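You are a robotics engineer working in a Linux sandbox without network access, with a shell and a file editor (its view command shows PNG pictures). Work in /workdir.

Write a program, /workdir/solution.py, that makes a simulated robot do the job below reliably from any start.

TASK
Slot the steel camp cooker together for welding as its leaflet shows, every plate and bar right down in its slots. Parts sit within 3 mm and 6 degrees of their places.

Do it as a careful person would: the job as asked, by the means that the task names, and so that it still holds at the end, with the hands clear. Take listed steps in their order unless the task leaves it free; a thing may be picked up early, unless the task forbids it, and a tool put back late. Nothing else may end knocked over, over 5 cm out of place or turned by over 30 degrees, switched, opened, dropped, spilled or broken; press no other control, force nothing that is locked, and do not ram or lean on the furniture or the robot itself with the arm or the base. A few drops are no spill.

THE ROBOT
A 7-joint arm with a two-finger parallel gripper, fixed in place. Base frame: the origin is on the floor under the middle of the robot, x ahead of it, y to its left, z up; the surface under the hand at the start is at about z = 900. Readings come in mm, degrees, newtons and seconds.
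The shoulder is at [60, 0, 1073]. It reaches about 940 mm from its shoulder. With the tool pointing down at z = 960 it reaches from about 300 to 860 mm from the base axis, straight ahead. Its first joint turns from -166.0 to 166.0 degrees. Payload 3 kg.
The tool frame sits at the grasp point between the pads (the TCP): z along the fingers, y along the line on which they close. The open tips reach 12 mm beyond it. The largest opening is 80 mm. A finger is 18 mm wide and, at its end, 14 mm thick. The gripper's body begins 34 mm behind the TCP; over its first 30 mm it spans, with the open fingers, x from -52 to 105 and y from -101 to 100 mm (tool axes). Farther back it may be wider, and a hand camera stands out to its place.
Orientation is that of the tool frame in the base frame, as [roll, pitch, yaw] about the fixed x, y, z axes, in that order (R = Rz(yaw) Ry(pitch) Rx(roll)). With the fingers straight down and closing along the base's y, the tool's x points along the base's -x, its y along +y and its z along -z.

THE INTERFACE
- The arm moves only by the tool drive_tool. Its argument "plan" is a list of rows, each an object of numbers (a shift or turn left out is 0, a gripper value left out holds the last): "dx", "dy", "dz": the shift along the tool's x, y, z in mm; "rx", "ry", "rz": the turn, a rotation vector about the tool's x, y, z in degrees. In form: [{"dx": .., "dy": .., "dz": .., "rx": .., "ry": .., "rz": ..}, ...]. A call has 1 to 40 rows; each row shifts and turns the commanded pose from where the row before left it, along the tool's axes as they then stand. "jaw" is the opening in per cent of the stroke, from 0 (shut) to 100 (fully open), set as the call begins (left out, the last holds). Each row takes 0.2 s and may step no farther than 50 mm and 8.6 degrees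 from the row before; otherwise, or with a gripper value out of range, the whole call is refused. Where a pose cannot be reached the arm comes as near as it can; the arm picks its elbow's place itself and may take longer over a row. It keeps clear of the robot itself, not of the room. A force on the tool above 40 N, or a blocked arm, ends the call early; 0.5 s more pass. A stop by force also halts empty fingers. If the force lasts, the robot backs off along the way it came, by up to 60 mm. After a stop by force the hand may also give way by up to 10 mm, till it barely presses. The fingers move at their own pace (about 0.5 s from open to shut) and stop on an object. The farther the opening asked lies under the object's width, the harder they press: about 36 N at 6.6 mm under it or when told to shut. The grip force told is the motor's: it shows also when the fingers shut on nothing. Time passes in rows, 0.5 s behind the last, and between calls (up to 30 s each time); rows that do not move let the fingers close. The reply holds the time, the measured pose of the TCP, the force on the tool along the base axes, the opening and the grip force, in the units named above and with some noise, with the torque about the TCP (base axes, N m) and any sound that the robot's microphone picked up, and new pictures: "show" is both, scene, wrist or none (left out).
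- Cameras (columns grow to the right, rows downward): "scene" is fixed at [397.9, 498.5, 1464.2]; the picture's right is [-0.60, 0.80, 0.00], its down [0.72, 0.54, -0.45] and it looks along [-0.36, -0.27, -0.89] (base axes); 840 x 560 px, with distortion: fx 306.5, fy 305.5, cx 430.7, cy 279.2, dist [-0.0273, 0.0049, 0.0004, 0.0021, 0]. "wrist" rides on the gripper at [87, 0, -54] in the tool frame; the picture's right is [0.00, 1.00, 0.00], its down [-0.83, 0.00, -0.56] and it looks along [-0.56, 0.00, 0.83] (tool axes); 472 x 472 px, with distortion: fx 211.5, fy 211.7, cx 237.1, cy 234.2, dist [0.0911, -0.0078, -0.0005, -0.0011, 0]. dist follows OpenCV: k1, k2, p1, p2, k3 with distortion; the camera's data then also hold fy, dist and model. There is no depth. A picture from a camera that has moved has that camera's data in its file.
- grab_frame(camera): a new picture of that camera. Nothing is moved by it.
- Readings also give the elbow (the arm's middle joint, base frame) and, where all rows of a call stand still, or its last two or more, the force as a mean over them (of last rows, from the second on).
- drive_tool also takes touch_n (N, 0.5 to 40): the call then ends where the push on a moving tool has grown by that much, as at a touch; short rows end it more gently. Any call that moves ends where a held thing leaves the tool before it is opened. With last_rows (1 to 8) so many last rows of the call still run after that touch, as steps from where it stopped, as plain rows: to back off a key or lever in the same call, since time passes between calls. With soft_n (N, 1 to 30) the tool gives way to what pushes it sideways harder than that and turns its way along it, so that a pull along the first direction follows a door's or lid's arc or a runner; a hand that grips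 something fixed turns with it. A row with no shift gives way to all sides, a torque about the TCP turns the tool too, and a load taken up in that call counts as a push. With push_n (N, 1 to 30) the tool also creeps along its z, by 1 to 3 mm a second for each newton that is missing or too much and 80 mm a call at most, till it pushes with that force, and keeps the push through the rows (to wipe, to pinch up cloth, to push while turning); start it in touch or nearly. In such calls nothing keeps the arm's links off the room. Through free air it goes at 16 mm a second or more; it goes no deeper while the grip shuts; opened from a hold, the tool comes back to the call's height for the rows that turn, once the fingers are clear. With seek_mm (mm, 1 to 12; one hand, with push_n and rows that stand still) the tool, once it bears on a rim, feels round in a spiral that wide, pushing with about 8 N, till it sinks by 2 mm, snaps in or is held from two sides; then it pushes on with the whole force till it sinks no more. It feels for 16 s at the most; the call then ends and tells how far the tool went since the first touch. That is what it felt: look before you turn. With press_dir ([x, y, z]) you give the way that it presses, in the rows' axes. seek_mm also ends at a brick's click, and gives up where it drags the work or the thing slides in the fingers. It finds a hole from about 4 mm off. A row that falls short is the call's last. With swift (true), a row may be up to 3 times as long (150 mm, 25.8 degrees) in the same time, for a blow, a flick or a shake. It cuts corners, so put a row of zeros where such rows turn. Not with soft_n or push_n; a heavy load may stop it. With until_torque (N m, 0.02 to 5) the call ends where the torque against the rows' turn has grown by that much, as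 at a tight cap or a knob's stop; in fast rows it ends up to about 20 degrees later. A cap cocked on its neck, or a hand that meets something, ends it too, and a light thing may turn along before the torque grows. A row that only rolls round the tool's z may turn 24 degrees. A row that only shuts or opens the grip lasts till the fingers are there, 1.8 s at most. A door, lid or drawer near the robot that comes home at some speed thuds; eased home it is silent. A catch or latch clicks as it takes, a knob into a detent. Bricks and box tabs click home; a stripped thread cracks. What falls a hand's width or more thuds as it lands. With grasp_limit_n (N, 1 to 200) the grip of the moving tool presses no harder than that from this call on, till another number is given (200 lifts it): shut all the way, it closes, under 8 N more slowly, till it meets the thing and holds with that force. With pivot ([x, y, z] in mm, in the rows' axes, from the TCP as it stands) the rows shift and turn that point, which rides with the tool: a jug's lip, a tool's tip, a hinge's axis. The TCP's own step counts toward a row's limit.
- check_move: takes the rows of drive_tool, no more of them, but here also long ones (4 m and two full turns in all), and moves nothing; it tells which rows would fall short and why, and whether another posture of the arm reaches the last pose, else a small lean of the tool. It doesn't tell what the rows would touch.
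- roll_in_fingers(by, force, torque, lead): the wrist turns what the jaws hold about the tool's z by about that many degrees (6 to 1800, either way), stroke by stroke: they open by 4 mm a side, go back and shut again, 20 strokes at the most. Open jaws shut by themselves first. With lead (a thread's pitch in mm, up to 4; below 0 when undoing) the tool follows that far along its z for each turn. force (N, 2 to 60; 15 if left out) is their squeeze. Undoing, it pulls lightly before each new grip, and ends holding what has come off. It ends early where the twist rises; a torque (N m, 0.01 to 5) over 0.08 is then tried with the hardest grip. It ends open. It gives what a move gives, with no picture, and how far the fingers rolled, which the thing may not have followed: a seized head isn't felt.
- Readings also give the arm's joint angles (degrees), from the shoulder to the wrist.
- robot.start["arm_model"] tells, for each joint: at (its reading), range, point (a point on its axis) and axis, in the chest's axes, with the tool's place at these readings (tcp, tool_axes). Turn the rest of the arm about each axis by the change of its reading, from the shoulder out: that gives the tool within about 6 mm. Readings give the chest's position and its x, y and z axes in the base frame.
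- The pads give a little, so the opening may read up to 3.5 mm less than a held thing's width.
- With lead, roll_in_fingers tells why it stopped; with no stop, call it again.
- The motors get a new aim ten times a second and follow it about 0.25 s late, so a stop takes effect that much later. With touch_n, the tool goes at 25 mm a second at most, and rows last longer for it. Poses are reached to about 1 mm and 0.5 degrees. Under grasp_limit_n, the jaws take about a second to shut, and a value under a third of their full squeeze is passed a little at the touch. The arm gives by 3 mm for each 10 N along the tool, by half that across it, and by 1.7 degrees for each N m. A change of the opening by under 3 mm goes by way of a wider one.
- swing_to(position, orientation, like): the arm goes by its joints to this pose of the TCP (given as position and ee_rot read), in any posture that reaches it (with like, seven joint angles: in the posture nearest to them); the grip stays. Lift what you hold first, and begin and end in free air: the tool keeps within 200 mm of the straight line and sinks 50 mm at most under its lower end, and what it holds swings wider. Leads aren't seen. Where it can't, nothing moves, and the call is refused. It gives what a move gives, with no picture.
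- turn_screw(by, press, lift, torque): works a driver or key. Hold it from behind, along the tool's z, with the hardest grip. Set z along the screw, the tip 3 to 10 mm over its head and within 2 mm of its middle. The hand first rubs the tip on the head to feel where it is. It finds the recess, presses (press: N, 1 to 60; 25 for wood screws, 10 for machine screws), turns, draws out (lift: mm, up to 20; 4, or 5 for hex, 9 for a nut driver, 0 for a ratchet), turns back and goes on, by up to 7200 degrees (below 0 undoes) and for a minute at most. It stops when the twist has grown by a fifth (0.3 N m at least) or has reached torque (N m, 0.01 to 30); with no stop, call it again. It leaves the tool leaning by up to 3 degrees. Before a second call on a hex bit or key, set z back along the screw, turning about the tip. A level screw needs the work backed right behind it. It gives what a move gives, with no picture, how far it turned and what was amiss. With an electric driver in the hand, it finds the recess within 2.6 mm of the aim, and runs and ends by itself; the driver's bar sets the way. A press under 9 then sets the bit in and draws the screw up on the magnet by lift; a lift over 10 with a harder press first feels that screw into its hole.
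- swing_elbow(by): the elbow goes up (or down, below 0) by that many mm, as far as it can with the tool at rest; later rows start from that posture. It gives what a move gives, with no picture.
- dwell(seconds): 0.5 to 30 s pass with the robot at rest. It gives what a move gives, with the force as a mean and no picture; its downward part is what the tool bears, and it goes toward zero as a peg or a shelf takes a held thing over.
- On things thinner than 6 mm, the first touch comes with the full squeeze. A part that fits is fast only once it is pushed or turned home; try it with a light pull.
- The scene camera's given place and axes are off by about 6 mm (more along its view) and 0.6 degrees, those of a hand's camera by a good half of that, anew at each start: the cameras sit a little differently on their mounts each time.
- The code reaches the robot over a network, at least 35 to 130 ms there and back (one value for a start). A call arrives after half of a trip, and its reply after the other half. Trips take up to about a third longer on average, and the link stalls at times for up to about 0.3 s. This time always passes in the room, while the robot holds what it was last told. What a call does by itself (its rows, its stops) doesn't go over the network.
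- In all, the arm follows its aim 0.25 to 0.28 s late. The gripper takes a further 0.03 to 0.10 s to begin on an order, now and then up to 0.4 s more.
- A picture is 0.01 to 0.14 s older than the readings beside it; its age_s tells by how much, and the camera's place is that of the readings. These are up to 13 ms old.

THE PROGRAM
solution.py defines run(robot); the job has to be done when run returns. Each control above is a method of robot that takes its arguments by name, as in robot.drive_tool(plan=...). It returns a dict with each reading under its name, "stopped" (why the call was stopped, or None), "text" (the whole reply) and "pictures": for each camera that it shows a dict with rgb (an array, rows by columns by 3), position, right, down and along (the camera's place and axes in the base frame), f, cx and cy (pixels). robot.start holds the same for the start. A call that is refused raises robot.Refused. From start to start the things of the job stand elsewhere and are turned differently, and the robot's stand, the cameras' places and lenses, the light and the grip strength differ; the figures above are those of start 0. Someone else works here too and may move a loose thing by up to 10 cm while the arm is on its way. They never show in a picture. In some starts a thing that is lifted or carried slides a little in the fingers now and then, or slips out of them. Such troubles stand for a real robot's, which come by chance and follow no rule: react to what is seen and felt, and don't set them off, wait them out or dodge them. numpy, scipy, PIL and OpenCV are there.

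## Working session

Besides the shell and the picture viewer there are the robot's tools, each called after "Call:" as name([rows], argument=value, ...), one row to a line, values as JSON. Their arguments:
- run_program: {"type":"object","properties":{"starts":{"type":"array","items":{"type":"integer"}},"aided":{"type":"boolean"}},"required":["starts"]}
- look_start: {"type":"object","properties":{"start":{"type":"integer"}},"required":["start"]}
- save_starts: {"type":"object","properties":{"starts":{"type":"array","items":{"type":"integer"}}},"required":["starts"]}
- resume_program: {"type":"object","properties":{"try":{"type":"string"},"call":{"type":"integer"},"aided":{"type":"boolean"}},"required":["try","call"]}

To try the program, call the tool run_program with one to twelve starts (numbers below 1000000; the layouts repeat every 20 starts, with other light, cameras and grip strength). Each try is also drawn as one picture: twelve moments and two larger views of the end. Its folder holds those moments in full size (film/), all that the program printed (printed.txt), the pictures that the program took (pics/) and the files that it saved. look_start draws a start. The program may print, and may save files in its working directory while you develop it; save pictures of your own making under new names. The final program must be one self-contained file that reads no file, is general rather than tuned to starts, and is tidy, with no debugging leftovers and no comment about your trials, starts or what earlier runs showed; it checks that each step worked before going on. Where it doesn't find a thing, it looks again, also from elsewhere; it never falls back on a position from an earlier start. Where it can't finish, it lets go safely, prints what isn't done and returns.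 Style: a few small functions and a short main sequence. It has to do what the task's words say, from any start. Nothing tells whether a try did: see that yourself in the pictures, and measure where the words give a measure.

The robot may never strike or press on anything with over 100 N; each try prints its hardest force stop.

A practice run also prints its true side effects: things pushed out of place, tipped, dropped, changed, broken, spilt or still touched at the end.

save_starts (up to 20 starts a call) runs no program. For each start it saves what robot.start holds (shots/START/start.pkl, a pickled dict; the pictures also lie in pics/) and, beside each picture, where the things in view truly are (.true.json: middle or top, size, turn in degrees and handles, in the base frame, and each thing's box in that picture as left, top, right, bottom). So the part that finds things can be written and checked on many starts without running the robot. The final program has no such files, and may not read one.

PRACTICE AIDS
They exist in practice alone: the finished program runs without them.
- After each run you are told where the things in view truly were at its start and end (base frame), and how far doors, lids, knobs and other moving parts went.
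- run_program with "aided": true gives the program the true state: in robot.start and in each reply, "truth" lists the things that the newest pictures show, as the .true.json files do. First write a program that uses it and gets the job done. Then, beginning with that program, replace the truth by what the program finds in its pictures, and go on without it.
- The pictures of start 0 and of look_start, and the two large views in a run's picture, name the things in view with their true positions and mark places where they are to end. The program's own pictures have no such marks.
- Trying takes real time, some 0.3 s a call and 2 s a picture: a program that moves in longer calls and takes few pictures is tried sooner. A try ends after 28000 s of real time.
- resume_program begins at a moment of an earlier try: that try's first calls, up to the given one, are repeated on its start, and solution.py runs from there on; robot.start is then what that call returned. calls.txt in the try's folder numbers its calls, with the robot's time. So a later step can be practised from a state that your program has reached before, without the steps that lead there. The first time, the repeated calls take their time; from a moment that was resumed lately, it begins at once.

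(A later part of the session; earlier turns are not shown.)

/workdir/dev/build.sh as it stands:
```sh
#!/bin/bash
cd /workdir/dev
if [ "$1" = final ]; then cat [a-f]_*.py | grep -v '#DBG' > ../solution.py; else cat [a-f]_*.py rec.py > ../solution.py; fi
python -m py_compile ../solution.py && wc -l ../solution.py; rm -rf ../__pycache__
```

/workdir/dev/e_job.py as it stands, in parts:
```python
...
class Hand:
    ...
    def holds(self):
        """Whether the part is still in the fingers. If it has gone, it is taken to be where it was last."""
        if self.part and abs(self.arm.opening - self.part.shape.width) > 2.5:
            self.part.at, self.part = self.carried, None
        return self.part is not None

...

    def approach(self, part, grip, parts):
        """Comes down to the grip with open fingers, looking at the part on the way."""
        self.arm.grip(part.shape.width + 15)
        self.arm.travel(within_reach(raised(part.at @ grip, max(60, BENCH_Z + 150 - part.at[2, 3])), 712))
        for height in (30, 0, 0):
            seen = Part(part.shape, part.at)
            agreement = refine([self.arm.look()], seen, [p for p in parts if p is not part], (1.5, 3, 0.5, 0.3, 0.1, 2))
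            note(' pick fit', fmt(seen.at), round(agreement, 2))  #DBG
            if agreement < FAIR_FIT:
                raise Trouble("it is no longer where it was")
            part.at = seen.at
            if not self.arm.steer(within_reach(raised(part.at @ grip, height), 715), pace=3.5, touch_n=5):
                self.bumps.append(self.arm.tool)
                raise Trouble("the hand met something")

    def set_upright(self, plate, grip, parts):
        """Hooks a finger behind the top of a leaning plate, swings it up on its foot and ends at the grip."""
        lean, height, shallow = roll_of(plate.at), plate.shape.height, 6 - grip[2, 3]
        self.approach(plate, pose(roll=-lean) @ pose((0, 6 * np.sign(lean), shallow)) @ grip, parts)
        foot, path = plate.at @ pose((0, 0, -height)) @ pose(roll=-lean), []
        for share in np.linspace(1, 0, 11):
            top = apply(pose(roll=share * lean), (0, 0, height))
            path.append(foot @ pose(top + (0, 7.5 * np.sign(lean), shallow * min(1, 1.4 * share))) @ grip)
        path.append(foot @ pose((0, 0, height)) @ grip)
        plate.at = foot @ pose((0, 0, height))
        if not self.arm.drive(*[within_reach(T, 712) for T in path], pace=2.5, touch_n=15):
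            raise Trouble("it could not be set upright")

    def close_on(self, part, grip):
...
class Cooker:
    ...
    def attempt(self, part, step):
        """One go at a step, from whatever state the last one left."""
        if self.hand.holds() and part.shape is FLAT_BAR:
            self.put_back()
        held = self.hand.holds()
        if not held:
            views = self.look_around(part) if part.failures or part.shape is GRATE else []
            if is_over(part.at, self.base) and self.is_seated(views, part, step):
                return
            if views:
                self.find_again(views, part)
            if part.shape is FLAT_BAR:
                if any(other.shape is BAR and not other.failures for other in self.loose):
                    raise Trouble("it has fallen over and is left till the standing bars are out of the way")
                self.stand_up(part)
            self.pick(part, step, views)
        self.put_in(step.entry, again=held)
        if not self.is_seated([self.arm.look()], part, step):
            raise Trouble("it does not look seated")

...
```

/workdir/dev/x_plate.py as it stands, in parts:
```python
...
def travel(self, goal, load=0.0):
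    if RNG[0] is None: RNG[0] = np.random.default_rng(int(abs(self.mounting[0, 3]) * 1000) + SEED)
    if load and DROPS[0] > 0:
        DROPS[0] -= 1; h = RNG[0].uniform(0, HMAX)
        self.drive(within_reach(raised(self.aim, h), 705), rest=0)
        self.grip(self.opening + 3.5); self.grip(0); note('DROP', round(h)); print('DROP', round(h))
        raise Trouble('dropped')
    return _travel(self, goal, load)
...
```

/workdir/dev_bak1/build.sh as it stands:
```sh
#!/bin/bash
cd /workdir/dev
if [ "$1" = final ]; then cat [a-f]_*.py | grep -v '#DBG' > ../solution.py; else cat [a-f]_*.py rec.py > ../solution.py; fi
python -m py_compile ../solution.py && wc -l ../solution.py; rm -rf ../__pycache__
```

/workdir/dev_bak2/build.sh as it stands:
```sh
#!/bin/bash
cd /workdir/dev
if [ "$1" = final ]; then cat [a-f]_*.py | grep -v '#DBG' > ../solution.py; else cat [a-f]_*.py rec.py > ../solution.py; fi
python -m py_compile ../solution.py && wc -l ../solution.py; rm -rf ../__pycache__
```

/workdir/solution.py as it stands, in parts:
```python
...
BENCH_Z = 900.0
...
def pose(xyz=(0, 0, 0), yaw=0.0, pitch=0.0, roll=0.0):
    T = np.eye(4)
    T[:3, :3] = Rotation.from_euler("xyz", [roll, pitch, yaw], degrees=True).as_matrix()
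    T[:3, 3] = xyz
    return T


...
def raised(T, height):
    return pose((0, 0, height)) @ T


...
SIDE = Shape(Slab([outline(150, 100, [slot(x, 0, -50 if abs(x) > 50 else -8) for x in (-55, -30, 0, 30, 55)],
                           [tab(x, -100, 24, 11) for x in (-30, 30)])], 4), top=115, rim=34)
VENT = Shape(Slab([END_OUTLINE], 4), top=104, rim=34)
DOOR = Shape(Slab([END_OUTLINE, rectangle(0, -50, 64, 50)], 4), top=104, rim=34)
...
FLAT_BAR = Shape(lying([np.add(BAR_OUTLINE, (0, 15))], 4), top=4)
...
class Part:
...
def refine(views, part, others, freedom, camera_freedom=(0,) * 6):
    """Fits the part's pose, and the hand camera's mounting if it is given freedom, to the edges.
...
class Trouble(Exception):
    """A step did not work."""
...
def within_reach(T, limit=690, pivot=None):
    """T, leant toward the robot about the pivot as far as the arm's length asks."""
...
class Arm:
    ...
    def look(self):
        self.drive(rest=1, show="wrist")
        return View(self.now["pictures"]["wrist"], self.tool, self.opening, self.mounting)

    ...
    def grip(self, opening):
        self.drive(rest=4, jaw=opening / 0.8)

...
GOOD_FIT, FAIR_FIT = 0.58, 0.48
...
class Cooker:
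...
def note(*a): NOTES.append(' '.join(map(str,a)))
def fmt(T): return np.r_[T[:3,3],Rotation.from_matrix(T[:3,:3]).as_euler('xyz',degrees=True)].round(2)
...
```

```bash
cd /workdir/dev; cat rec.py x_plate.py show.py t23.py; sed -n 100,140p ../runs/018_start40/notes.txt | cut -c1-200
```

```text
class Rec:
    """development only: records every call"""
    def __init__(s,robot):
        s._r=robot; s.start=robot.start; s.Refused=robot.Refused; s.log=[('start',{},s._slim(robot.start))]; s.truth={}
    def _slim(s,r):
        import copy
        r=dict(r); r['pictures']={k:dict(v,rgb=cv2.imencode('.png',np.ascontiguousarray(v['rgb']))[1]) for k,v in r.get('pictures',{}).items()}
        return r
    def __getattr__(s,n):
        f=getattr(s._r,n)
        def g(**kw):
            r=f(**kw); s.log.append((n,kw,s._slim(r))); return r
        return g
    def save(s):
        import pickle
        pickle.dump(s.log,open('log.pkl','wb'))
        open('notes.txt','w').write('\n'.join(NOTES)+'\n')
NOTES=[]
np.set_printoptions(suppress=True,linewidth=200,precision=2)
def note(*a): NOTES.append(' '.join(map(str,a)))
def fmt(T): return np.r_[T[:3,3],Rotation.from_matrix(T[:3,:3]).as_euler('xyz',degrees=True)].round(2)
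SH={'cooker base':BASE,'fire grate':GRATE,'side plate':SIDE,'door plate':DOOR,'vent plate':VENT,'pot bar':BAR}
def true_parts(truth):
    return [Part(SH[t['name']],pose((*t['centre'][:2],t['foot_top_z'][1]),t['yaw']+90*(t['name'] in('cooker base','fire grate')))) for t in truth if t['name'] in SH and 'yaw' in t]
def truth_offset(arm,T):
    tr=[t for t in arm.now.get('truth') or [] if t['name'] in SH and t['name']!='cooker base']
    if not tr: return None
    t=min(tr,key=lambda t:norm(apply(inv(T),t['centre'])+(0,0,SH[t['name']].height/2)))
    return apply(inv(T),t['centre'])+(0,0,SH[t['name']].height/2), t.get('tilt')

# harness: opens the fingers during the lift, to practise the recovery
_travel, _mount, _fa = Arm.travel, Cooker.mount, Cooker.find_again
DROPS = [0]; RNG = [None]
def travel(self, goal, load=0.0):
    if RNG[0] is None: RNG[0] = np.random.default_rng(int(abs(self.mounting[0, 3]) * 1000) + SEED)
    if load and DROPS[0] > 0:
        DROPS[0] -= 1; h = RNG[0].uniform(0, HMAX)
        self.drive(within_reach(raised(self.aim, h), 705), rest=0)
        self.grip(self.opening + 3.5); self.grip(0); note('DROP', round(h)); print('DROP', round(h))
        raise Trouble('dropped')
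    return _travel(self, goal, load)
def mount(self, step):
    DROPS[0] = NDROP.get(step.name.split()[0] + step.name.split()[-1], 0)
    return _mount(self, step)
def find_again(self, views, part):
    tr = [t for r in self.arm.robot.log[-16:] for t in r[2].get('truth') or [] if SH.get(t['name']) is part.shape and r[2]['pictures']]
    t = min(tr, key=lambda t: norm((t['centre'] - part.at[:3, 3])[:2])) if tr else {}
    note(' TRUE', len(self.arm.robot.log), t)
    if part.failures: print('  true', t.get('centre'), t.get('tilt'))
    return _fa(self, views, part)
Arm.travel, Cooker.mount, Cooker.find_again = travel, mount, find_again
STEPS = STEPS[:5]
from util import *
# usage: show.py ncols scale run:idx,idx ...
n,f=int(sys.argv[1]),float(sys.argv[2]); ims=[]
for a in sys.argv[3:]:
    r,ids=a.split(':'); log,I,B=run_views(r)
    for i in map(int,ids.split(',')):
        k=max(j for j in I if j<=i); v=I[k]
        im=draw(v,true_parts(v.truth) if os.environ.get('T') else [],f,False,1.2); cv2.putText(im,f'{r}:{k}',(5,20),0,.6,(0,0,255),2); ims.append(im)
tile(ims,n,'o.png')
from util import *
log=load('/workdir/runs/'+sys.argv[1]); a,b=map(int,sys.argv[2:4])
for i,(n,kw,r) in enumerate(log):
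    if a<=i<b and 'position' in r: print(i,n[:5],len(kw.get('plan',[])),r['time'],r['position'],r['ee_rot'],r['joint angles'],r['contact_force'],r['opening'],[k for k in r if k.startswith(('stopped ','out of','sound','heard'))],list(r['pictures']))
```

```bash
cd /workdir/dev; grep -n -A40 "^vent" ../runs/018_start53/notes.txt | cut -c1-210
```

```text
84:vent plate call 236 t 435.1
85- plan 0.1936394792886012 [  0.   0. -24. 180.   0. 180.]
86- pick fit [ 657.29  100.26 1004.15   -0.17   -0.03   89.97] 0.92
87- pick fit [ 657.53  100.52 1004.25   -0.09   -0.04   89.99] 0.94
88- pick fit [ 657.68  100.38 1004.27    0.03   -0.05   89.98] 0.97
89- closed [ 0.6  -0.13  0.07 -0.07 -0.05 -0.02] [-1.74 -0.31 -0.06  0.02  0.12 -0.03] 4.0
90-DROP 69
91-TROUBLE dropped 251
92- TRUE 269 {'name': 'vent plate', 'centre': [621.0, 101.0, 974.0], 'size': [150.0, 4.0, 100.0], 'yaw': -90.0, 'tilt': 38, 'foot_top_z': [934.0, 1015.0]}
93-  askew [(0.8, [590.0, 101.0, 1013.0, -38.0, -0.0, 90.0]), (0.79, [590.0, 101.0, 1013.0, -38.0, -0.0, 90.0])]
94- found False [ 590.22  101.   1013.26  -38.28   -0.15   89.98]
95- plan 0.19111090517790952 [  0.   0. -24. 180.   0. 180.]
96- pick fit [ 590.48  101.2  1013.34  -38.32   -0.15   89.96] 0.9
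97- pick fit [ 590.4   101.03 1013.56  -38.38   -0.15   89.95] 0.84
98- pick fit [ 590.74  101.4  1013.6   -38.27   -0.1    89.96] 0.85
99- closed [-0.14 -0.61  0.49  0.01  0.1  -0.04] [ 0.07  0.12 -0.22  0.   -0.02 -0.01] 0.3
100-TROUBLE it is not in the fingers 281
101- TRUE 299 {'name': 'vent plate', 'centre': [626.0, 102.0, 971.0], 'size': [150.0, 4.0, 100.0], 'yaw': -90.0, 'tilt': 40, 'foot_top_z': [931.0, 1010.0]}
102-  askew [(0.82, [593.0, 102.0, 1010.0, -40.0, 0.0, 90.0]), (0.81, [594.0, 102.0, 1009.0, -40.0, 0.0, 90.0])]
103- found False [ 593.3   101.81 1009.72  -39.81    0.08   89.93]
104- plan 0.19091594236998044 [  0.   0. -24. 180.   0. 180.]
105- pick fit [ 593.9   101.7  1009.94  -40.01    0.26   90.12] 0.74
106- pick fit [ 593.37  101.7  1010.04  -40.33    0.2    90.02] 0.68
107- pick fit [ 593.37  101.59 1009.81  -40.33    0.15   89.94] 0.67
108- closed [-0.18  0.1  -0.03 -0.12 -0.15  0.04] [-0.28 -0.09  0.12  0.17  0.01  0.02] 3.6
109- in hand [  0.42  -0.5  -29.46   0.06  -0.11  -0.04] 0.97 true (array([  0.42,   0.17, -29.67]), 0) 3.6 318
110- base moved [ 0.09 -0.2  -0.    0.   -0.   -0.12] 0.76
111-  at 2 [  0.23  -0.11 106.38  -0.2   -0.06  -0.03] [-0.07 -0.15 -4.37 -0.02 -0.01 -0.02]
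112-  STOP stopped in row 36: the force on the tool changed by as much as [ 588.4  -91.7 1031.7 -179.9    0.   -83.5] [-0.1   0.5  -1.8   0.03 -0.01  0.03]
113-  down [-0.1  -0.31  0.37 -0.1   0.04 -0.03] [-0.03  0.65  2.57]
114-  press [-0.06 -0.09  0.38  0.3   0.04 -0.03] [-0.3   0.44  7.79]
115- let go [ 588.15  -91.47 1026.21    0.2     0.04   96.5 ] [ 1.05 -0.01  2.23  0.02 -0.08  0.01]
116- placed [-0.17 -0.61  0.04  0.17  0.07 -0.08] 0.93
117-door plate call 328 t 627.3
118- plan 0.421969136693751 [  0.   0. -24. 180.   0.   0.]
119- pick fit [ 596.89  102.68 1004.28    0.01   -0.04   90.26] 0.72
120- pick fit [ 597.09  103.68 1004.23    0.1    -0.05   89.96] 0.78
121- pick fit [ 597.07  101.12 1004.34   -0.12   -0.04   89.89] 0.75
122- closed [ 0.36  0.37 -0.06  0.22 -0.14  0.09] [-0.68 -0.02  0.05  0.02  0.03  0.06] 4.1
123-DROP 110
124-TROUBLE dropped 343
```

```bash
cd /workdir/dev; python - <<'E'
s=open('e_job.py').read()
old='''    def approach(self, part, grip, parts):
        """Comes down to the grip with open fingers, looking at the part on the way."""
        self.arm.grip(part.shape.width + 15)
        self.arm.travel(within_reach(raised(part.at @ grip, max(60, BENCH_Z + 150 - part.at[2, 3])), 712))
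        for height in (30, 0, 0):
            seen = Part(part.shape, part.at)
            agreement = refine([self.arm.look()], seen, [p for p in parts if p is not part], (1.5, 3, 0.5, 0.3, 0.1, 2))
            note(' pick fit', fmt(seen.at), round(agreement, 2))  #DBG
            if agreement < FAIR_FIT:
                raise Trouble("it is no longer where it was")
            part.at = seen.at
            if not'''
new='''    def sight(self, part, others):
        """Makes sure from close by that the part is where it is thought to be, and corrects its pose."""
        seen = Part(part.shape, part.at)
        agreement = refine([self.arm.look()], seen, others, (1.5, 3, 0.5, 0.3, 0.1, 2))
        note(' pick fit', fmt(seen.at), round(agreement, 2))  #DBG
        if agreement < FAIR_FIT:
            raise Trouble("it is no longer where it was")
        part.at = seen.at

    def approach(self, part, grip, others):
        """Comes down to the grip with open fingers, looking at the part on the way."""
        self.arm.grip(part.shape.width + 15)
        self.arm.travel(within_reach(raised(part.at @ grip, max(60, BENCH_Z + 150 - part.at[2, 3])), 712))
        for height in (30, 0, 0):
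            self.sight(part, others)
            if not'''
assert old in s; s=s.replace(old,new)
s=s.replace("def set_upright(self, plate, grip, parts):","def set_upright(self, plate, grip, others):")
s=s.replace("shallow)) @ grip, parts)","shallow)) @ grip, others)")
old='''            raise Trouble("it could not be set upright")
'''
new=old+'''        self.sight(plate, others)
'''
assert old in s; s=s.replace(old,new)
old='''        if self.hand.holds() and part.shape is FLAT_BAR:
'''
new='''        if self.hand.holds() and (part.shape is FLAT_BAR or part.failures % 3 == 0):
'''
assert old in s; s=s.replace(old,new)
s=s.replace('''"""One go at a step, from whatever state the last one left."""''','''"""One go at a step, from whatever state the last one left. Every third go begins with a new grip."""''')
open('e_job.py','w').write(s)
E
./build.sh; (cat x_plate.py; echo "SEED,HMAX,NDROP=0,110,dict(firstplate=2,secondplate=1,ventplate=1,doorplate=1)") >> ../solution.py
```

```text
1129 ../solution.py
```

Call:
run_program(starts=[40,53], aided=true)

```text
start 40: the program ran to its end; ended at 791 s after 339 calls; force stops 0; side effects: none; picture: runs/019_start40/film.png
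truly, at the start (base frame, mm): cooker base middle [438.0, 383.0, 913.0], turned 128.0 degrees; fire grate middle [424.0, 135.0, 915.0], turned -143.0 degrees; side plate middle [196.0, 408.0, 960.0], turned -45.0 degrees; side plate middle [238.0, 450.0, 960.0], turned -45.0 degrees; door plate middle [281.0, 493.0, 954.0], turned -45.0 degrees; vent plate middle [323.0, 535.0, 954.0], turned -45.0 degrees; pot bar middle [532.0, 192.0, 919.0], turned -45.0 degrees; pot bar middle [567.0, 228.0, 919.0], turned -45.0 degrees; pot bar middle [603.0, 263.0, 919.0], turned -45.0 degrees; cooker leaflet middle [665.0, 606.0, 1220.0], turned -46.0 degrees
truly, at the end (base frame, mm): cooker base middle [438.0, 383.0, 913.0], turned 128.0 degrees; fire grate middle [438.0, 383.0, 934.0], turned 128.0 degrees; side plate middle [153.0, 356.0, 920.0], turned -45.0 degrees; side plate middle [403.0, 426.0, 971.0], turned -142.0 degrees; door plate middle [281.0, 493.0, 954.0], turned -45.0 degrees; vent plate middle [323.0, 535.0, 954.0], turned -45.0 degrees; pot bar middle [532.0, 192.0, 919.0], turned -45.0 degrees; pot bar middle [567.0, 228.0, 919.0], turned -45.0 degrees; pot bar middle [603.0, 263.0, 919.0], turned -45.0 degrees
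truly, parts that move: left workbench drawer slides from 0 (shut) to 415 (open) mm: 0 at the start, 0 to 0 on the way, 0 at the end
DROP 84
first side plate: dropped
  true [196.0, 408.0, 960.0] 0
DROP 58
first side plate: dropped
  true [238.0, 450.0, 960.0] 0
first side plate: it is not to be seen where it can be picked up
  true [153.0, 356.0, 920.0] 109
second side plate: it is not to be seen where it can be picked up
  true [153.0, 356.0, 920.0] 109
second side plate: it is not to be seen where it can be picked up
  true [153.0, 356.0, 920.0] 109
second side plate: it is not to be seen where it can be picked up
  true [153.0, 356.0, 920.0] 109
second side plate: it is not to be seen where it can be picked up
  true [153.0, 356.0, 920.0] 109
second side plate: it is not to be seen where it can be picked up
  true [153.0, 356.0, 920.0] 109
second side plate: it is not to be seen where it can be picked up
  true [153.0, 356.0, 920.0] 109
second side plate: it is not to be seen where it can be picked up
  true [153.0, 356.0, 920.0] 109
second side plate: it is not to be seen where it can be picked up
Stopped because the second side plate could not be put in. Not done: second side plate, vent plate, door plate.

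start 53: the program ran to its end; ended at 686 s after 298 calls; force stops 0; side effects: none; picture: runs/019_start53/film.png
truly, at the start (base frame, mm): cooker base middle [534.0, -98.0, 913.0], turned -83.0 degrees; fire grate middle [740.0, -58.0, 915.0], turned -111.0 degrees; side plate middle [477.0, 100.0, 960.0], turned -90.0 degrees; side plate middle [537.0, 100.0, 960.0], turned -90.0 degrees; door plate middle [597.0, 100.0, 954.0], turned -90.0 degrees; vent plate middle [657.0, 100.0, 954.0], turned -90.0 degrees; pot bar middle [562.0, -290.0, 919.0], turned -90.0 degrees; pot bar middle [612.0, -290.0, 919.0], turned -90.0 degrees; pot bar middle [662.0, -290.0, 919.0], turned -90.0 degrees
truly, at the end (base frame, mm): cooker base middle [534.0, -98.0, 913.0], turned -83.0 degrees; fire grate middle [533.0, -98.0, 934.0], turned 97.0 degrees; side plate middle [409.0, 148.0, 920.0], turned -90.0 degrees; side plate middle [528.0, -43.0, 971.0], turned 6.0 degrees; door plate middle [597.0, 100.0, 954.0], turned -90.0 degrees; vent plate middle [657.0, 100.0, 954.0], turned -90.0 degrees; pot bar middle [562.0, -290.0, 919.0], turned -90.0 degrees; pot bar middle [612.0, -290.0, 919.0], turned -90.0 degrees; pot bar middle [662.0, -290.0, 919.0], turned -90.0 degrees
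DROP 12
first side plate: dropped
DROP 60
first side plate: dropped
  true [537.0, 100.0, 960.0] 0
first side plate: it is not to be seen where it can be picked up
  true [409.0, 148.0, 920.0] 108
second side plate: it is not to be seen where it can be picked up
  true [409.0, 148.0, 920.0] 108
second side plate: it is not to be seen where it can be picked up
  true [409.0, 148.0, 920.0] 108
second side plate: it is not to be seen where it can be picked up
  true [409.0, 148.0, 920.0] 108
second side plate: it is not to be seen where it can be picked up
  true [409.0, 148.0, 920.0] 108
second side plate: it is not to be seen where it can be picked up
  true [409.0, 148.0, 920.0] 108
second side plate: it is not to be seen where it can be picked up
  true [409.0, 148.0, 920.0] 108
second side plate: it is not to be seen where it can be picked up
  true [409.0, 148.0, 920.0] 108
second side plate: it is not to be seen where it can be picked up
Stopped because the second side plate could not be put in. Not done: second side plate, vent plate, door plate.
```

```bash
cd /workdir/dev; ./build.sh; (cat x_plate.py; cat <<'E'
SEED,HMAX,NDROP=1,110,dict(firstplate=1)
STEPS = STEPS[1:2]
_sv = Cooker.survey
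def survey(self):
    _sv(self)
    ends = [p for p in self.loose if p.shape in (VENT, DOOR)]
    max((p for p in self.loose if p.shape is SIDE), key=lambda p: norm((p.at - ends[0].at)[:3, 3])).failures = 100
Cooker.survey = survey
E
) >> ../solution.py; sed -i 's/uniform(0, HMAX)/uniform(50, HMAX)/' ../solution.py
```

```text
1129 ../solution.py
```

Call:
run_program(starts=[40,53,41,42,43,45,46,47], aided=true)

```text
start 40: the program ran to its end; ended at 230 s after 121 calls; force stops 0; side effects: none; picture: runs/020_start40/film.png
truly, at the start (base frame, mm): cooker base middle [438.0, 383.0, 913.0], turned 128.0 degrees; fire grate middle [424.0, 135.0, 915.0], turned -143.0 degrees; side plate middle [196.0, 408.0, 960.0], turned -45.0 degrees; side plate middle [238.0, 450.0, 960.0], turned -45.0 degrees; door plate middle [281.0, 493.0, 954.0], turned -45.0 degrees; vent plate middle [323.0, 535.0, 954.0], turned -45.0 degrees; pot bar middle [532.0, 192.0, 919.0], turned -45.0 degrees; pot bar middle [567.0, 228.0, 919.0], turned -45.0 degrees; pot bar middle [603.0, 263.0, 919.0], turned -45.0 degrees; cooker leaflet middle [665.0, 606.0, 1220.0], turned -46.0 degrees
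truly, at the end (base frame, mm): cooker base middle [438.0, 383.0, 913.0], turned 128.0 degrees; fire grate middle [424.0, 135.0, 915.0], turned -143.0 degrees; side plate middle [196.0, 408.0, 960.0], turned -45.0 degrees; side plate middle [403.0, 426.0, 971.0], turned -142.0 degrees; door plate middle [281.0, 493.0, 954.0], turned -45.0 degrees; vent plate middle [323.0, 535.0, 954.0], turned -45.0 degrees; pot bar middle [532.0, 192.0, 919.0], turned -45.0 degrees; pot bar middle [567.0, 228.0, 919.0], turned -45.0 degrees; pot bar middle [603.0, 263.0, 919.0], turned -45.0 degrees; cooker leaflet middle [665.0, 606.0, 1220.0], turned -46.0 degrees; ear defenders middle [721.0, 438.0, 941.0], turned 45.0 degrees; knurled lock nut middle [691.0, 61.0, 1021.0], turned -45.0 degrees; left workbench drawer middle [471.0, 229.0, 778.0], slid to 0.0 (shut 0.0, open 415.0)
truly, parts that move: left workbench drawer slides from 0 (shut) to 415 (open) mm: 0 at the start, 0 to 0 on the way, 0 at the end
DROP 99
first side plate: dropped
  true [234.0, 454.0, 966.0] 10
The cooker is slotted together.

start 53: the program ran to its end; ended at 237 s after 129 calls; force stops 0; side effects: none; picture: runs/020_start53/film.png
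truly, at the start (base frame, mm): cooker base middle [534.0, -98.0, 913.0], turned -83.0 degrees; fire grate middle [740.0, -58.0, 915.0], turned -111.0 degrees; side plate middle [477.0, 100.0, 960.0], turned -90.0 degrees; side plate middle [537.0, 100.0, 960.0], turned -90.0 degrees; door plate middle [597.0, 100.0, 954.0], turned -90.0 degrees; vent plate middle [657.0, 100.0, 954.0], turned -90.0 degrees; pot bar middle [562.0, -290.0, 919.0], turned -90.0 degrees; pot bar middle [612.0, -290.0, 919.0], turned -90.0 degrees; pot bar middle [662.0, -290.0, 919.0], turned -90.0 degrees
truly, at the end (base frame, mm): cooker base middle [534.0, -98.0, 913.0], turned -83.0 degrees; fire grate middle [740.0, -58.0, 915.0], turned -111.0 degrees; side plate middle [477.0, 100.0, 960.0], turned -90.0 degrees; side plate middle [527.0, -43.0, 971.0], turned -173.0 degrees; door plate middle [597.0, 100.0, 954.0], turned -90.0 degrees; vent plate middle [657.0, 100.0, 954.0], turned -90.0 degrees; pot bar middle [562.0, -290.0, 919.0], turned -90.0 degrees; pot bar middle [612.0, -290.0, 919.0], turned -90.0 degrees; pot bar middle [662.0, -290.0, 919.0], turned -90.0 degrees; cooker leaflet middle [944.0, -95.0, 1220.0], turned -90.0 degrees; knurled lock nut middle [582.0, -495.0, 1021.0], turned -90.0 degrees; ear defenders middle [870.0, -250.0, 941.0], turned 0.0 degrees; new grinding disc middle [582.0, -495.0, 1011.0], turned -90.0 degrees
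DROP 98
first side plate: dropped
  true [537.0, 100.0, 960.0] 0
The cooker is slotted together.

start 41: the program ran to its end; ended at 217 s after 115 calls; force stops 0; side effects: none; picture: runs/020_start41/film.png
truly, at the start (base frame, mm): cooker base middle [396.0, 414.0, 913.0], turned 53.0 degrees; fire grate middle [641.0, 188.0, 915.0], turned 121.0 degrees; side plate middle [267.0, 549.0, 960.0], turned -45.0 degrees; side plate middle [309.0, 592.0, 960.0], turned -45.0 degrees; door plate middle [352.0, 634.0, 954.0], turned -45.0 degrees; vent plate middle [394.0, 677.0, 954.0], turned -45.0 degrees; pot bar middle [603.0, 334.0, 919.0], turned -45.0 degrees; pot bar middle [638.0, 369.0, 919.0], turned -45.0 degrees; pot bar middle [673.0, 404.0, 919.0], turned -45.0 degrees
truly, at the end (base frame, mm): cooker base middle [396.0, 414.0, 913.0], turned 53.0 degrees; fire grate middle [641.0, 188.0, 915.0], turned 121.0 degrees; side plate middle [267.0, 549.0, 960.0], turned -45.0 degrees; side plate middle [429.0, 458.0, 971.0], turned -37.0 degrees; door plate middle [352.0, 634.0, 954.0], turned -45.0 degrees; vent plate middle [394.0, 677.0, 954.0], turned -45.0 degrees; pot bar middle [603.0, 334.0, 919.0], turned -45.0 degrees; pot bar middle [638.0, 369.0, 919.0], turned -45.0 degrees; pot bar middle [673.0, 404.0, 919.0], turned -45.0 degrees; cooker leaflet middle [743.0, 740.0, 1220.0], turned -44.0 degrees; knurled lock nut middle [762.0, 203.0, 1021.0], turned -45.0 degrees; new grinding disc middle [762.0, 203.0, 1011.0], turned -45.0 degrees
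DROP 102
first side plate: dropped
  true [308.0, 590.0, 966.0] 10
The cooker is slotted together.

start 42: the program ran to its end; ended at 223 s after 120 calls; force stops 0; side effects: none; picture: runs/020_start42/film.png
truly, at the start (base frame, mm): cooker base middle [425.0, 438.0, 913.0], turned -137.0 degrees; fire grate middle [369.0, 170.0, 915.0], turned -3.0 degrees; side plate middle [161.0, 443.0, 960.0], turned -45.0 degrees; side plate middle [203.0, 486.0, 960.0], turned -45.0 degrees; door plate middle [245.0, 528.0, 954.0], turned -45.0 degrees; vent plate middle [288.0, 571.0, 954.0], turned -45.0 degrees; pot bar middle [496.0, 228.0, 919.0], turned -45.0 degrees; pot bar middle [532.0, 263.0, 919.0], turned -45.0 degrees; pot bar middle [567.0, 298.0, 919.0], turned -45.0 degrees; cooker leaflet middle [628.0, 635.0, 1220.0], turned -45.0 degrees
truly, at the end (base frame, mm): cooker base middle [425.0, 438.0, 913.0], turned -137.0 degrees; fire grate middle [369.0, 170.0, 915.0], turned -3.0 degrees; side plate middle [161.0, 443.0, 960.0], turned -45.0 degrees; side plate middle [384.0, 401.0, 971.0], turned -48.0 degrees; door plate middle [245.0, 528.0, 954.0], turned -45.0 degrees; vent plate middle [288.0, 571.0, 954.0], turned -45.0 degrees; pot bar middle [496.0, 228.0, 919.0], turned -45.0 degrees; pot bar middle [532.0, 263.0, 919.0], turned -45.0 degrees; pot bar middle [567.0, 298.0, 919.0], turned -45.0 degrees; cooker leaflet middle [628.0, 635.0, 1220.0], turned -45.0 degrees; ear defenders middle [686.0, 474.0, 941.0], turned 45.0 degrees
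DROP 57
first side plate: dropped
  true [203.0, 486.0, 960.0] 0
The cooker is slotted together.

start 43: the program ran to its end; ended at 245 s after 127 calls; force stops 0; side effects: none; picture: runs/020_start43/film.png
truly, at the start (base frame, mm): cooker base middle [430.0, 418.0, 913.0], turned -47.0 degrees; fire grate middle [457.0, 192.0, 915.0], turned 102.0 degrees; side plate middle [196.0, 479.0, 960.0], turned -45.0 degrees; side plate middle [238.0, 521.0, 960.0], turned -45.0 degrees; door plate middle [281.0, 564.0, 954.0], turned -45.0 degrees; vent plate middle [323.0, 606.0, 954.0], turned -45.0 degrees; pot bar middle [532.0, 263.0, 919.0], turned -45.0 degrees; pot bar middle [567.0, 298.0, 919.0], turned -45.0 degrees; pot bar middle [603.0, 334.0, 919.0], turned -45.0 degrees
truly, at the end (base frame, mm): cooker base middle [430.0, 418.0, 913.0], turned -47.0 degrees; fire grate middle [457.0, 192.0, 915.0], turned 102.0 degrees; side plate middle [196.0, 479.0, 960.0], turned -45.0 degrees; side plate middle [393.0, 458.0, 971.0], turned -137.0 degrees; door plate middle [281.0, 564.0, 954.0], turned -45.0 degrees; vent plate middle [323.0, 606.0, 954.0], turned -45.0 degrees; pot bar middle [532.0, 263.0, 919.0], turned -45.0 degrees; pot bar middle [567.0, 298.0, 919.0], turned -45.0 degrees; pot bar middle [603.0, 334.0, 919.0], turned -45.0 degrees; cooker leaflet middle [664.0, 671.0, 1220.0], turned -45.0 degrees; ear defenders middle [721.0, 509.0, 941.0], turned 45.0 degrees; knurled lock nut middle [691.0, 132.0, 1021.0], turned -45.0 degrees; new grinding disc middle [691.0, 132.0, 1011.0], turned -45.0 degrees
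DROP 53
first side plate: dropped
  true [228.0, 512.0, 982.0] 15
The cooker is slotted together.

start 45: the program ran to its end; ended at 224 s after 121 calls; force stops 0; side effects: none; picture: runs/020_start45/film.png
truly, at the start (base frame, mm): cooker base middle [550.0, 486.0, 913.0], turned -126.0 degrees; fire grate middle [556.0, 226.0, 915.0], turned -140.0 degrees; side plate middle [302.0, 514.0, 960.0], turned -45.0 degrees; side plate middle [344.0, 556.0, 960.0], turned -45.0 degrees; door plate middle [387.0, 599.0, 954.0], turned -45.0 degrees; vent plate middle [429.0, 641.0, 954.0], turned -45.0 degrees; pot bar middle [638.0, 298.0, 919.0], turned -45.0 degrees; pot bar middle [673.0, 334.0, 919.0], turned -45.0 degrees; pot bar middle [709.0, 369.0, 919.0], turned -45.0 degrees; burnt brush block middle [709.0, 79.0, 914.0], turned -45.0 degrees
truly, at the end (base frame, mm): cooker base middle [550.0, 486.0, 913.0], turned -126.0 degrees; fire grate middle [556.0, 226.0, 915.0], turned -140.0 degrees; side plate middle [302.0, 514.0, 960.0], turned -45.0 degrees; side plate middle [581.0, 531.0, 971.0], turned -36.0 degrees; door plate middle [387.0, 599.0, 954.0], turned -45.0 degrees; vent plate middle [429.0, 641.0, 954.0], turned -45.0 degrees; pot bar middle [638.0, 298.0, 919.0], turned -45.0 degrees; pot bar middle [673.0, 334.0, 919.0], turned -45.0 degrees; pot bar middle [709.0, 369.0, 919.0], turned -45.0 degrees; ear defenders middle [827.0, 544.0, 941.0], turned 45.0 degrees; new grinding disc middle [797.0, 167.0, 1011.0], turned -45.0 degrees
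DROP 105
first side plate: dropped
  true [345.0, 553.0, 960.0] 3
The cooker is slotted together.

start 46: the program ran to its end; ended at 227 s after 119 calls; force stops 0; side effects: none; picture: runs/020_start46/film.png
truly, at the start (base frame, mm): cooker base middle [564.0, 498.0, 913.0], turned -40.0 degrees; fire grate middle [663.0, 194.0, 915.0], turned 174.0 degrees; side plate middle [337.0, 549.0, 960.0], turned -45.0 degrees; side plate middle [380.0, 592.0, 960.0], turned -45.0 degrees; door plate middle [422.0, 634.0, 954.0], turned -45.0 degrees; vent plate middle [465.0, 677.0, 954.0], turned -45.0 degrees; pot bar middle [673.0, 334.0, 919.0], turned -45.0 degrees; pot bar middle [709.0, 369.0, 919.0], turned -45.0 degrees; pot bar middle [744.0, 404.0, 919.0], turned -45.0 degrees
truly, at the end (base frame, mm): cooker base middle [564.0, 498.0, 913.0], turned -40.0 degrees; fire grate middle [663.0, 194.0, 915.0], turned 174.0 degrees; side plate middle [337.0, 549.0, 960.0], turned -45.0 degrees; side plate middle [522.0, 533.0, 971.0], turned -130.0 degrees; door plate middle [422.0, 634.0, 954.0], turned -45.0 degrees; vent plate middle [465.0, 677.0, 954.0], turned -45.0 degrees; pot bar middle [673.0, 334.0, 919.0], turned -45.0 degrees; pot bar middle [709.0, 369.0, 919.0], turned -45.0 degrees; pot bar middle [744.0, 404.0, 919.0], turned -45.0 degrees; cooker leaflet middle [805.0, 741.0, 1220.0], turned -45.0 degrees; ear defenders middle [863.0, 580.0, 941.0], turned 45.0 degrees
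DROP 66
first side plate: dropped
  true [380.0, 591.0, 960.0] 0
The cooker is slotted together.

start 47: the program ran to its end; ended at 525 s after 281 calls; force stops 0; side effects: none; picture: runs/020_start47/film.png
truly, at the start (base frame, mm): cooker base middle [433.0, 373.0, 913.0], turned -52.0 degrees; fire grate middle [447.0, 150.0, 915.0], turned -36.0 degrees; side plate middle [231.0, 443.0, 960.0], turned -45.0 degrees; side plate middle [274.0, 486.0, 960.0], turned -45.0 degrees; door plate middle [316.0, 528.0, 954.0], turned -45.0 degrees; vent plate middle [359.0, 571.0, 954.0], turned -45.0 degrees; pot bar middle [567.0, 228.0, 919.0], turned -45.0 degrees; pot bar middle [603.0, 263.0, 919.0], turned -45.0 degrees; pot bar middle [638.0, 298.0, 919.0], turned -45.0 degrees; knurled lock nut middle [726.0, 97.0, 1021.0], turned -45.0 degrees; new grinding disc middle [726.0, 97.0, 1011.0], turned -45.0 degrees; burnt brush block middle [638.0, 8.0, 914.0], turned -45.0 degrees; clogged dust filter middle [680.0, -34.0, 914.0], turned -45.0 degrees; cover knob middle [870.0, -47.0, 1002.0], turned -45.0 degrees; service cover middle [870.0, -47.0, 982.0], turned -45.0 degrees
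truly, at the end (base frame, mm): cooker base middle [433.0, 373.0, 913.0], turned -52.0 degrees; fire grate middle [447.0, 150.0, 915.0], turned -36.0 degrees; side plate middle [230.0, 442.0, 960.0], turned -45.0 degrees; side plate middle [399.0, 417.0, 971.0], turned -142.0 degrees; door plate middle [316.0, 528.0, 954.0], turned -45.0 degrees; vent plate middle [359.0, 571.0, 954.0], turned -45.0 degrees; pot bar middle [567.0, 228.0, 919.0], turned -45.0 degrees; pot bar middle [603.0, 263.0, 919.0], turned -45.0 degrees; pot bar middle [638.0, 298.0, 919.0], turned -45.0 degrees; cooker leaflet middle [699.0, 635.0, 1220.0], turned -45.0 degrees; ear defenders middle [757.0, 474.0, 941.0], turned 45.0 degrees
DROP 62
first side plate: dropped
  true [250.0, 464.0, 977.0] 36
first side plate: it is no longer where it was
  true [273.0, 487.0, 960.0] 0
first side plate: it does not enter its slots
  true [273.0, 487.0, 960.0] 0
The cooker is slotted together.
```

```bash
cd /workdir/dev; cut -c1-170 ../runs/020_start47/notes.txt | awk 'NR>8' | awk '/probe/{n++; if(n>14) next} {print}'
```

```text
first side plate call 38 t 69.0
 plan 0.16269265181548895 [  0.   0. -24. 180.   0. 180.]
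 pick fit [ 273.93  485.68 1016.04    0.01    0.02  134.85] 0.8
 pick fit [ 273.78  485.75 1016.06   -0.01    0.03  134.89] 0.94
 pick fit [ 273.79  485.69 1016.18    0.1     0.01  134.88] 0.79
 closed [ 0.63  0.3  -0.02  0.2   0.09 -0.22] [ 0.31  0.25 -0.13  0.03 -0.03 -0.05] 4.0
DROP 62
TROUBLE dropped 53
 TRUE 71 {'name': 'side plate', 'centre': [250.0, 464.0, 977.0], 'size': [150.0, 4.0, 111.0], 'yaw': -45.0, 'tilt': 36, 'foot_top_z': [931.0, 1023.0]}
  askew [(0.84, [227.0, 441.0, 1022.0, -36.0, -0.0, 135.0]), (0.82, [227.0, 441.0, 1022.0, -36.0, -0.0, 135.0])]
 found False [ 226.76  441.24 1022.36  -36.2    -0.16  134.87]
 plan 0.15651259775922893 [  0.   0. -24. 180.   0. 180.]
 pick fit [ 226.81  440.99 1022.57  -36.28   -0.12  134.94] 0.86
 pick fit [ 226.99  441.04 1022.79  -36.28   -0.1   134.94] 0.84
 pick fit [ 226.81  441.04 1023.04  -36.35   -0.07  134.93] 0.81
 pick fit [ 273.09  487.2  1044.51    0.18   -0.06  134.82] 0.48
TROUBLE it is no longer where it was 84
 TRUE 102 {'name': 'side plate', 'centre': [273.0, 487.0, 960.0], 'size': [150.0, 4.0, 111.0], 'yaw': -45.0, 'tilt': 0, 'foot_top_z': [904.0, 1015.0]}
  askew [(0.86, [273.0, 487.0, 1016.0, -0.0, 0.0, 135.0]), (0.86, [273.0, 487.0, 1016.0, -0.0, 0.0, 135.0])]
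 found False [ 272.75  486.96 1015.73   -0.24    0.06  134.87]
 plan 0.16227142807997108 [  0.   0. -24. 180.   0. 180.]
 pick fit [ 273.02  486.88 1016.16   -0.26    0.05  134.69] 0.82
 pick fit [ 273.21  486.76 1016.29   -0.11    0.06  134.8 ] 0.81
 pick fit [ 273.08  486.98 1016.29    0.16    0.07  134.81] 0.78
 closed [-0.67 -0.73  0.19 -0.34  0.23  0.01] [-1.82 -0.74  0.22 -0.09  0.1   0.1 ] 3.9
 in hand [ 0.03 -0.04 -0.3   0.03 -0.1  -0.04] 0.9 true (array([ 0.26,  0.18, -1.38]), 0) 3.9 120
 base moved [-0.14 -0.04  0.    0.   -0.   -0.  ] 0.94
  at 5 [-0.67 -0.06 20.53  0.1   0.08 -0.31] [-0.09 -0.06 -4.73  0.   -0.03 -0.01]
  STOP stopped in row 12: the force on the tool changed by as much as [ 397.2  416.3 1014.5  179.9   -0.4 -142.1] [ 0.1  -1.2  -1.5   0.04 -0.02  0.01]
  down [-1.87  1.01 11.93  0.1   0.08 -0.31] [ 0.19 -1.14  3.23]
  probe 0 -0.3 [-0.68 -1.   11.73 -0.6  -0.02 -0.21] [-0.35 -0.41  6.65]
  probe 0 -1.0 [-0.69 -1.05 11.73 -0.3  -0.02 -0.21] [-1.69  1.16  7.02]
  probe 0 -2.0 [-0.92 -1.5  11.73 -0.3  -0.02 -0.21] [-1.74  1.74  7.73]
  probe 0 -3.0 [-0.62 -3.54 11.73 -0.4  -0.02 -0.21] [-1.13  1.03  7.72]
  probe 0 -4.0 [-0.59 -3.52 11.73 -0.2  -0.02 -0.21] [-1.75  1.57  9.34]
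  probe 0 -5.0 [-0.33 -4.48 11.93 -0.2  -0.02 -0.11] [-2.14  0.94  9.53]
  probe 0 0.3 [-0.21  0.41 11.73 -0.6  -0.02 -0.21] [-0.2  -0.16  3.73]
  probe 0 1.0 [-0.21  0.41 11.73 -0.6  -0.02 -0.21] [-0.03  0.35  4.46]
  probe 0 2.0 [ 0.32  0.6  11.84 -0.7  -0.02 -0.31] [ 0.02 -0.88  4.92]
  probe 0 3.0 [ 0.27  1.36 11.84 -0.9  -0.02 -0.21] [ 1.37 -1.2   6.8 ]
  probe 0 4.0 [-0.33  3.66 11.84 -0.7  -0.02 -0.31] [ 0.67 -0.95  7.82]
  probe 0 5.0 [-0.33  3.66 11.84 -0.7  -0.02 -0.21] [ 0.58 -0.87  7.84]
  probe 2.5 -0.3 [ 1.38 -0.97 12.03 -0.6  -0.02 -0.21] [-0.45 -0.24  6.86]
  probe 2.5 -1.0 [ 1.38 -0.97 12.03 -0.6  -0.02 -0.21] [0.26 0.43 7.19]
TROUBLE it does not enter its slots 197
 in hand [ 0.03 -0.05  0.03  0.02  0.07 -0.04] 0.86 true (array([-0.32,  0.59, -1.09]), 0) 3.9 204
  at 4 [-0.57  0.04 36.32 -0.26 -0.03 -0.01] [-0.52  0.14 -4.44  0.    0.    0.01]
  STOP stopped in row 31: the force on the tool changed by as much as [273.2 486.8 992.2 180.   -0.3 -45.2] [ 0.4  -0.8  -2.7   0.    0.06 -0.02]
  down [-0.74 -0.26 -0.18 -0.16 -0.03 -0.01] [ 0.92 -0.94  1.74]
  press [-0.53 -0.17 -0.18  0.04 -0.03  0.09] [ 1.89 -2.26 10.19]
 let go [ 273.14  486.82 1016.11    0.1     0.05  134.9 ] [ 2.11 -0.73  2.39  0.04 -0.11  0.01]
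 TRUE 231 {'name': 'side plate', 'centre': [273.0, 487.0, 960.0], 'size': [150.0, 4.0, 111.0], 'yaw': -45.0, 'tilt': 0, 'foot_top_z': [904.0, 1015.0]}
  askew [(0.84, [273.0, 487.0, 1016.0, -0.0, -0.0, 135.0]), (0.84, [273.0, 487.0, 1016.0, -0.0, -0.0, 135.0])]
 found False [ 272.77  486.55 1015.85   -0.11   -0.02  134.82]
 plan 0.162210671455583 [  0.   0. -24. 180.   0. 180.]
 pick fit [ 272.82  486.64 1015.91   -0.01   -0.02  134.85] 0.75
 pick fit [ 272.97  486.65 1016.39    0.1    -0.02  134.89] 0.83
 pick fit [ 272.76  486.38 1016.33    0.12   -0.01  134.92] 0.83
 closed [ 0.37 -0.59  0.43 -0.18 -0.09  0.32] [ 0.89  0.97  0.02  0.11 -0.09 -0.01] 4.0
 in hand [ 0.14 -0.05 -0.28  0.02 -0.05 -0.04] 0.89 true (array([ 0.31,  0.25, -0.93]), 0) 4.0 249
 base moved [-0.28 -0.13  0.    0.   -0.   -0.03] 0.86
  at 8 [ 0.35 -0.32 16.9   0.1  -0.06 -0.01] [ 0.13  0.03 -4.64 -0.01  0.01  0.02]
  STOP stopped in row 19: the force on the tool changed by as much as [ 398.2  416.8 1003.  -179.8    0.1 -141.8] [-0.3  -1.9  -3.7  -0.02 -0.08 -0.02]
  down [ 0.57  0.32  0.7  -0.2  -0.06 -0.01] [-0.43 -1.93  0.94]
  press [ 0.63  0.22  0.7  -0.4  -0.16 -0.01] [-0.96 -2.09  7.4 ]
 let go [ 398.44  417.08 1027.15   -0.2    -0.06   38.2 ] [ 0.2  -0.84  0.32  0.2  -0.3  -0.05]
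 placed [ 0.39 -0.    0.78  0.05  0.02 -0.13] 0.91
final
 placed [ 0.56  0.27  0.2   0.09  0.09 -0.07] 0.87
```

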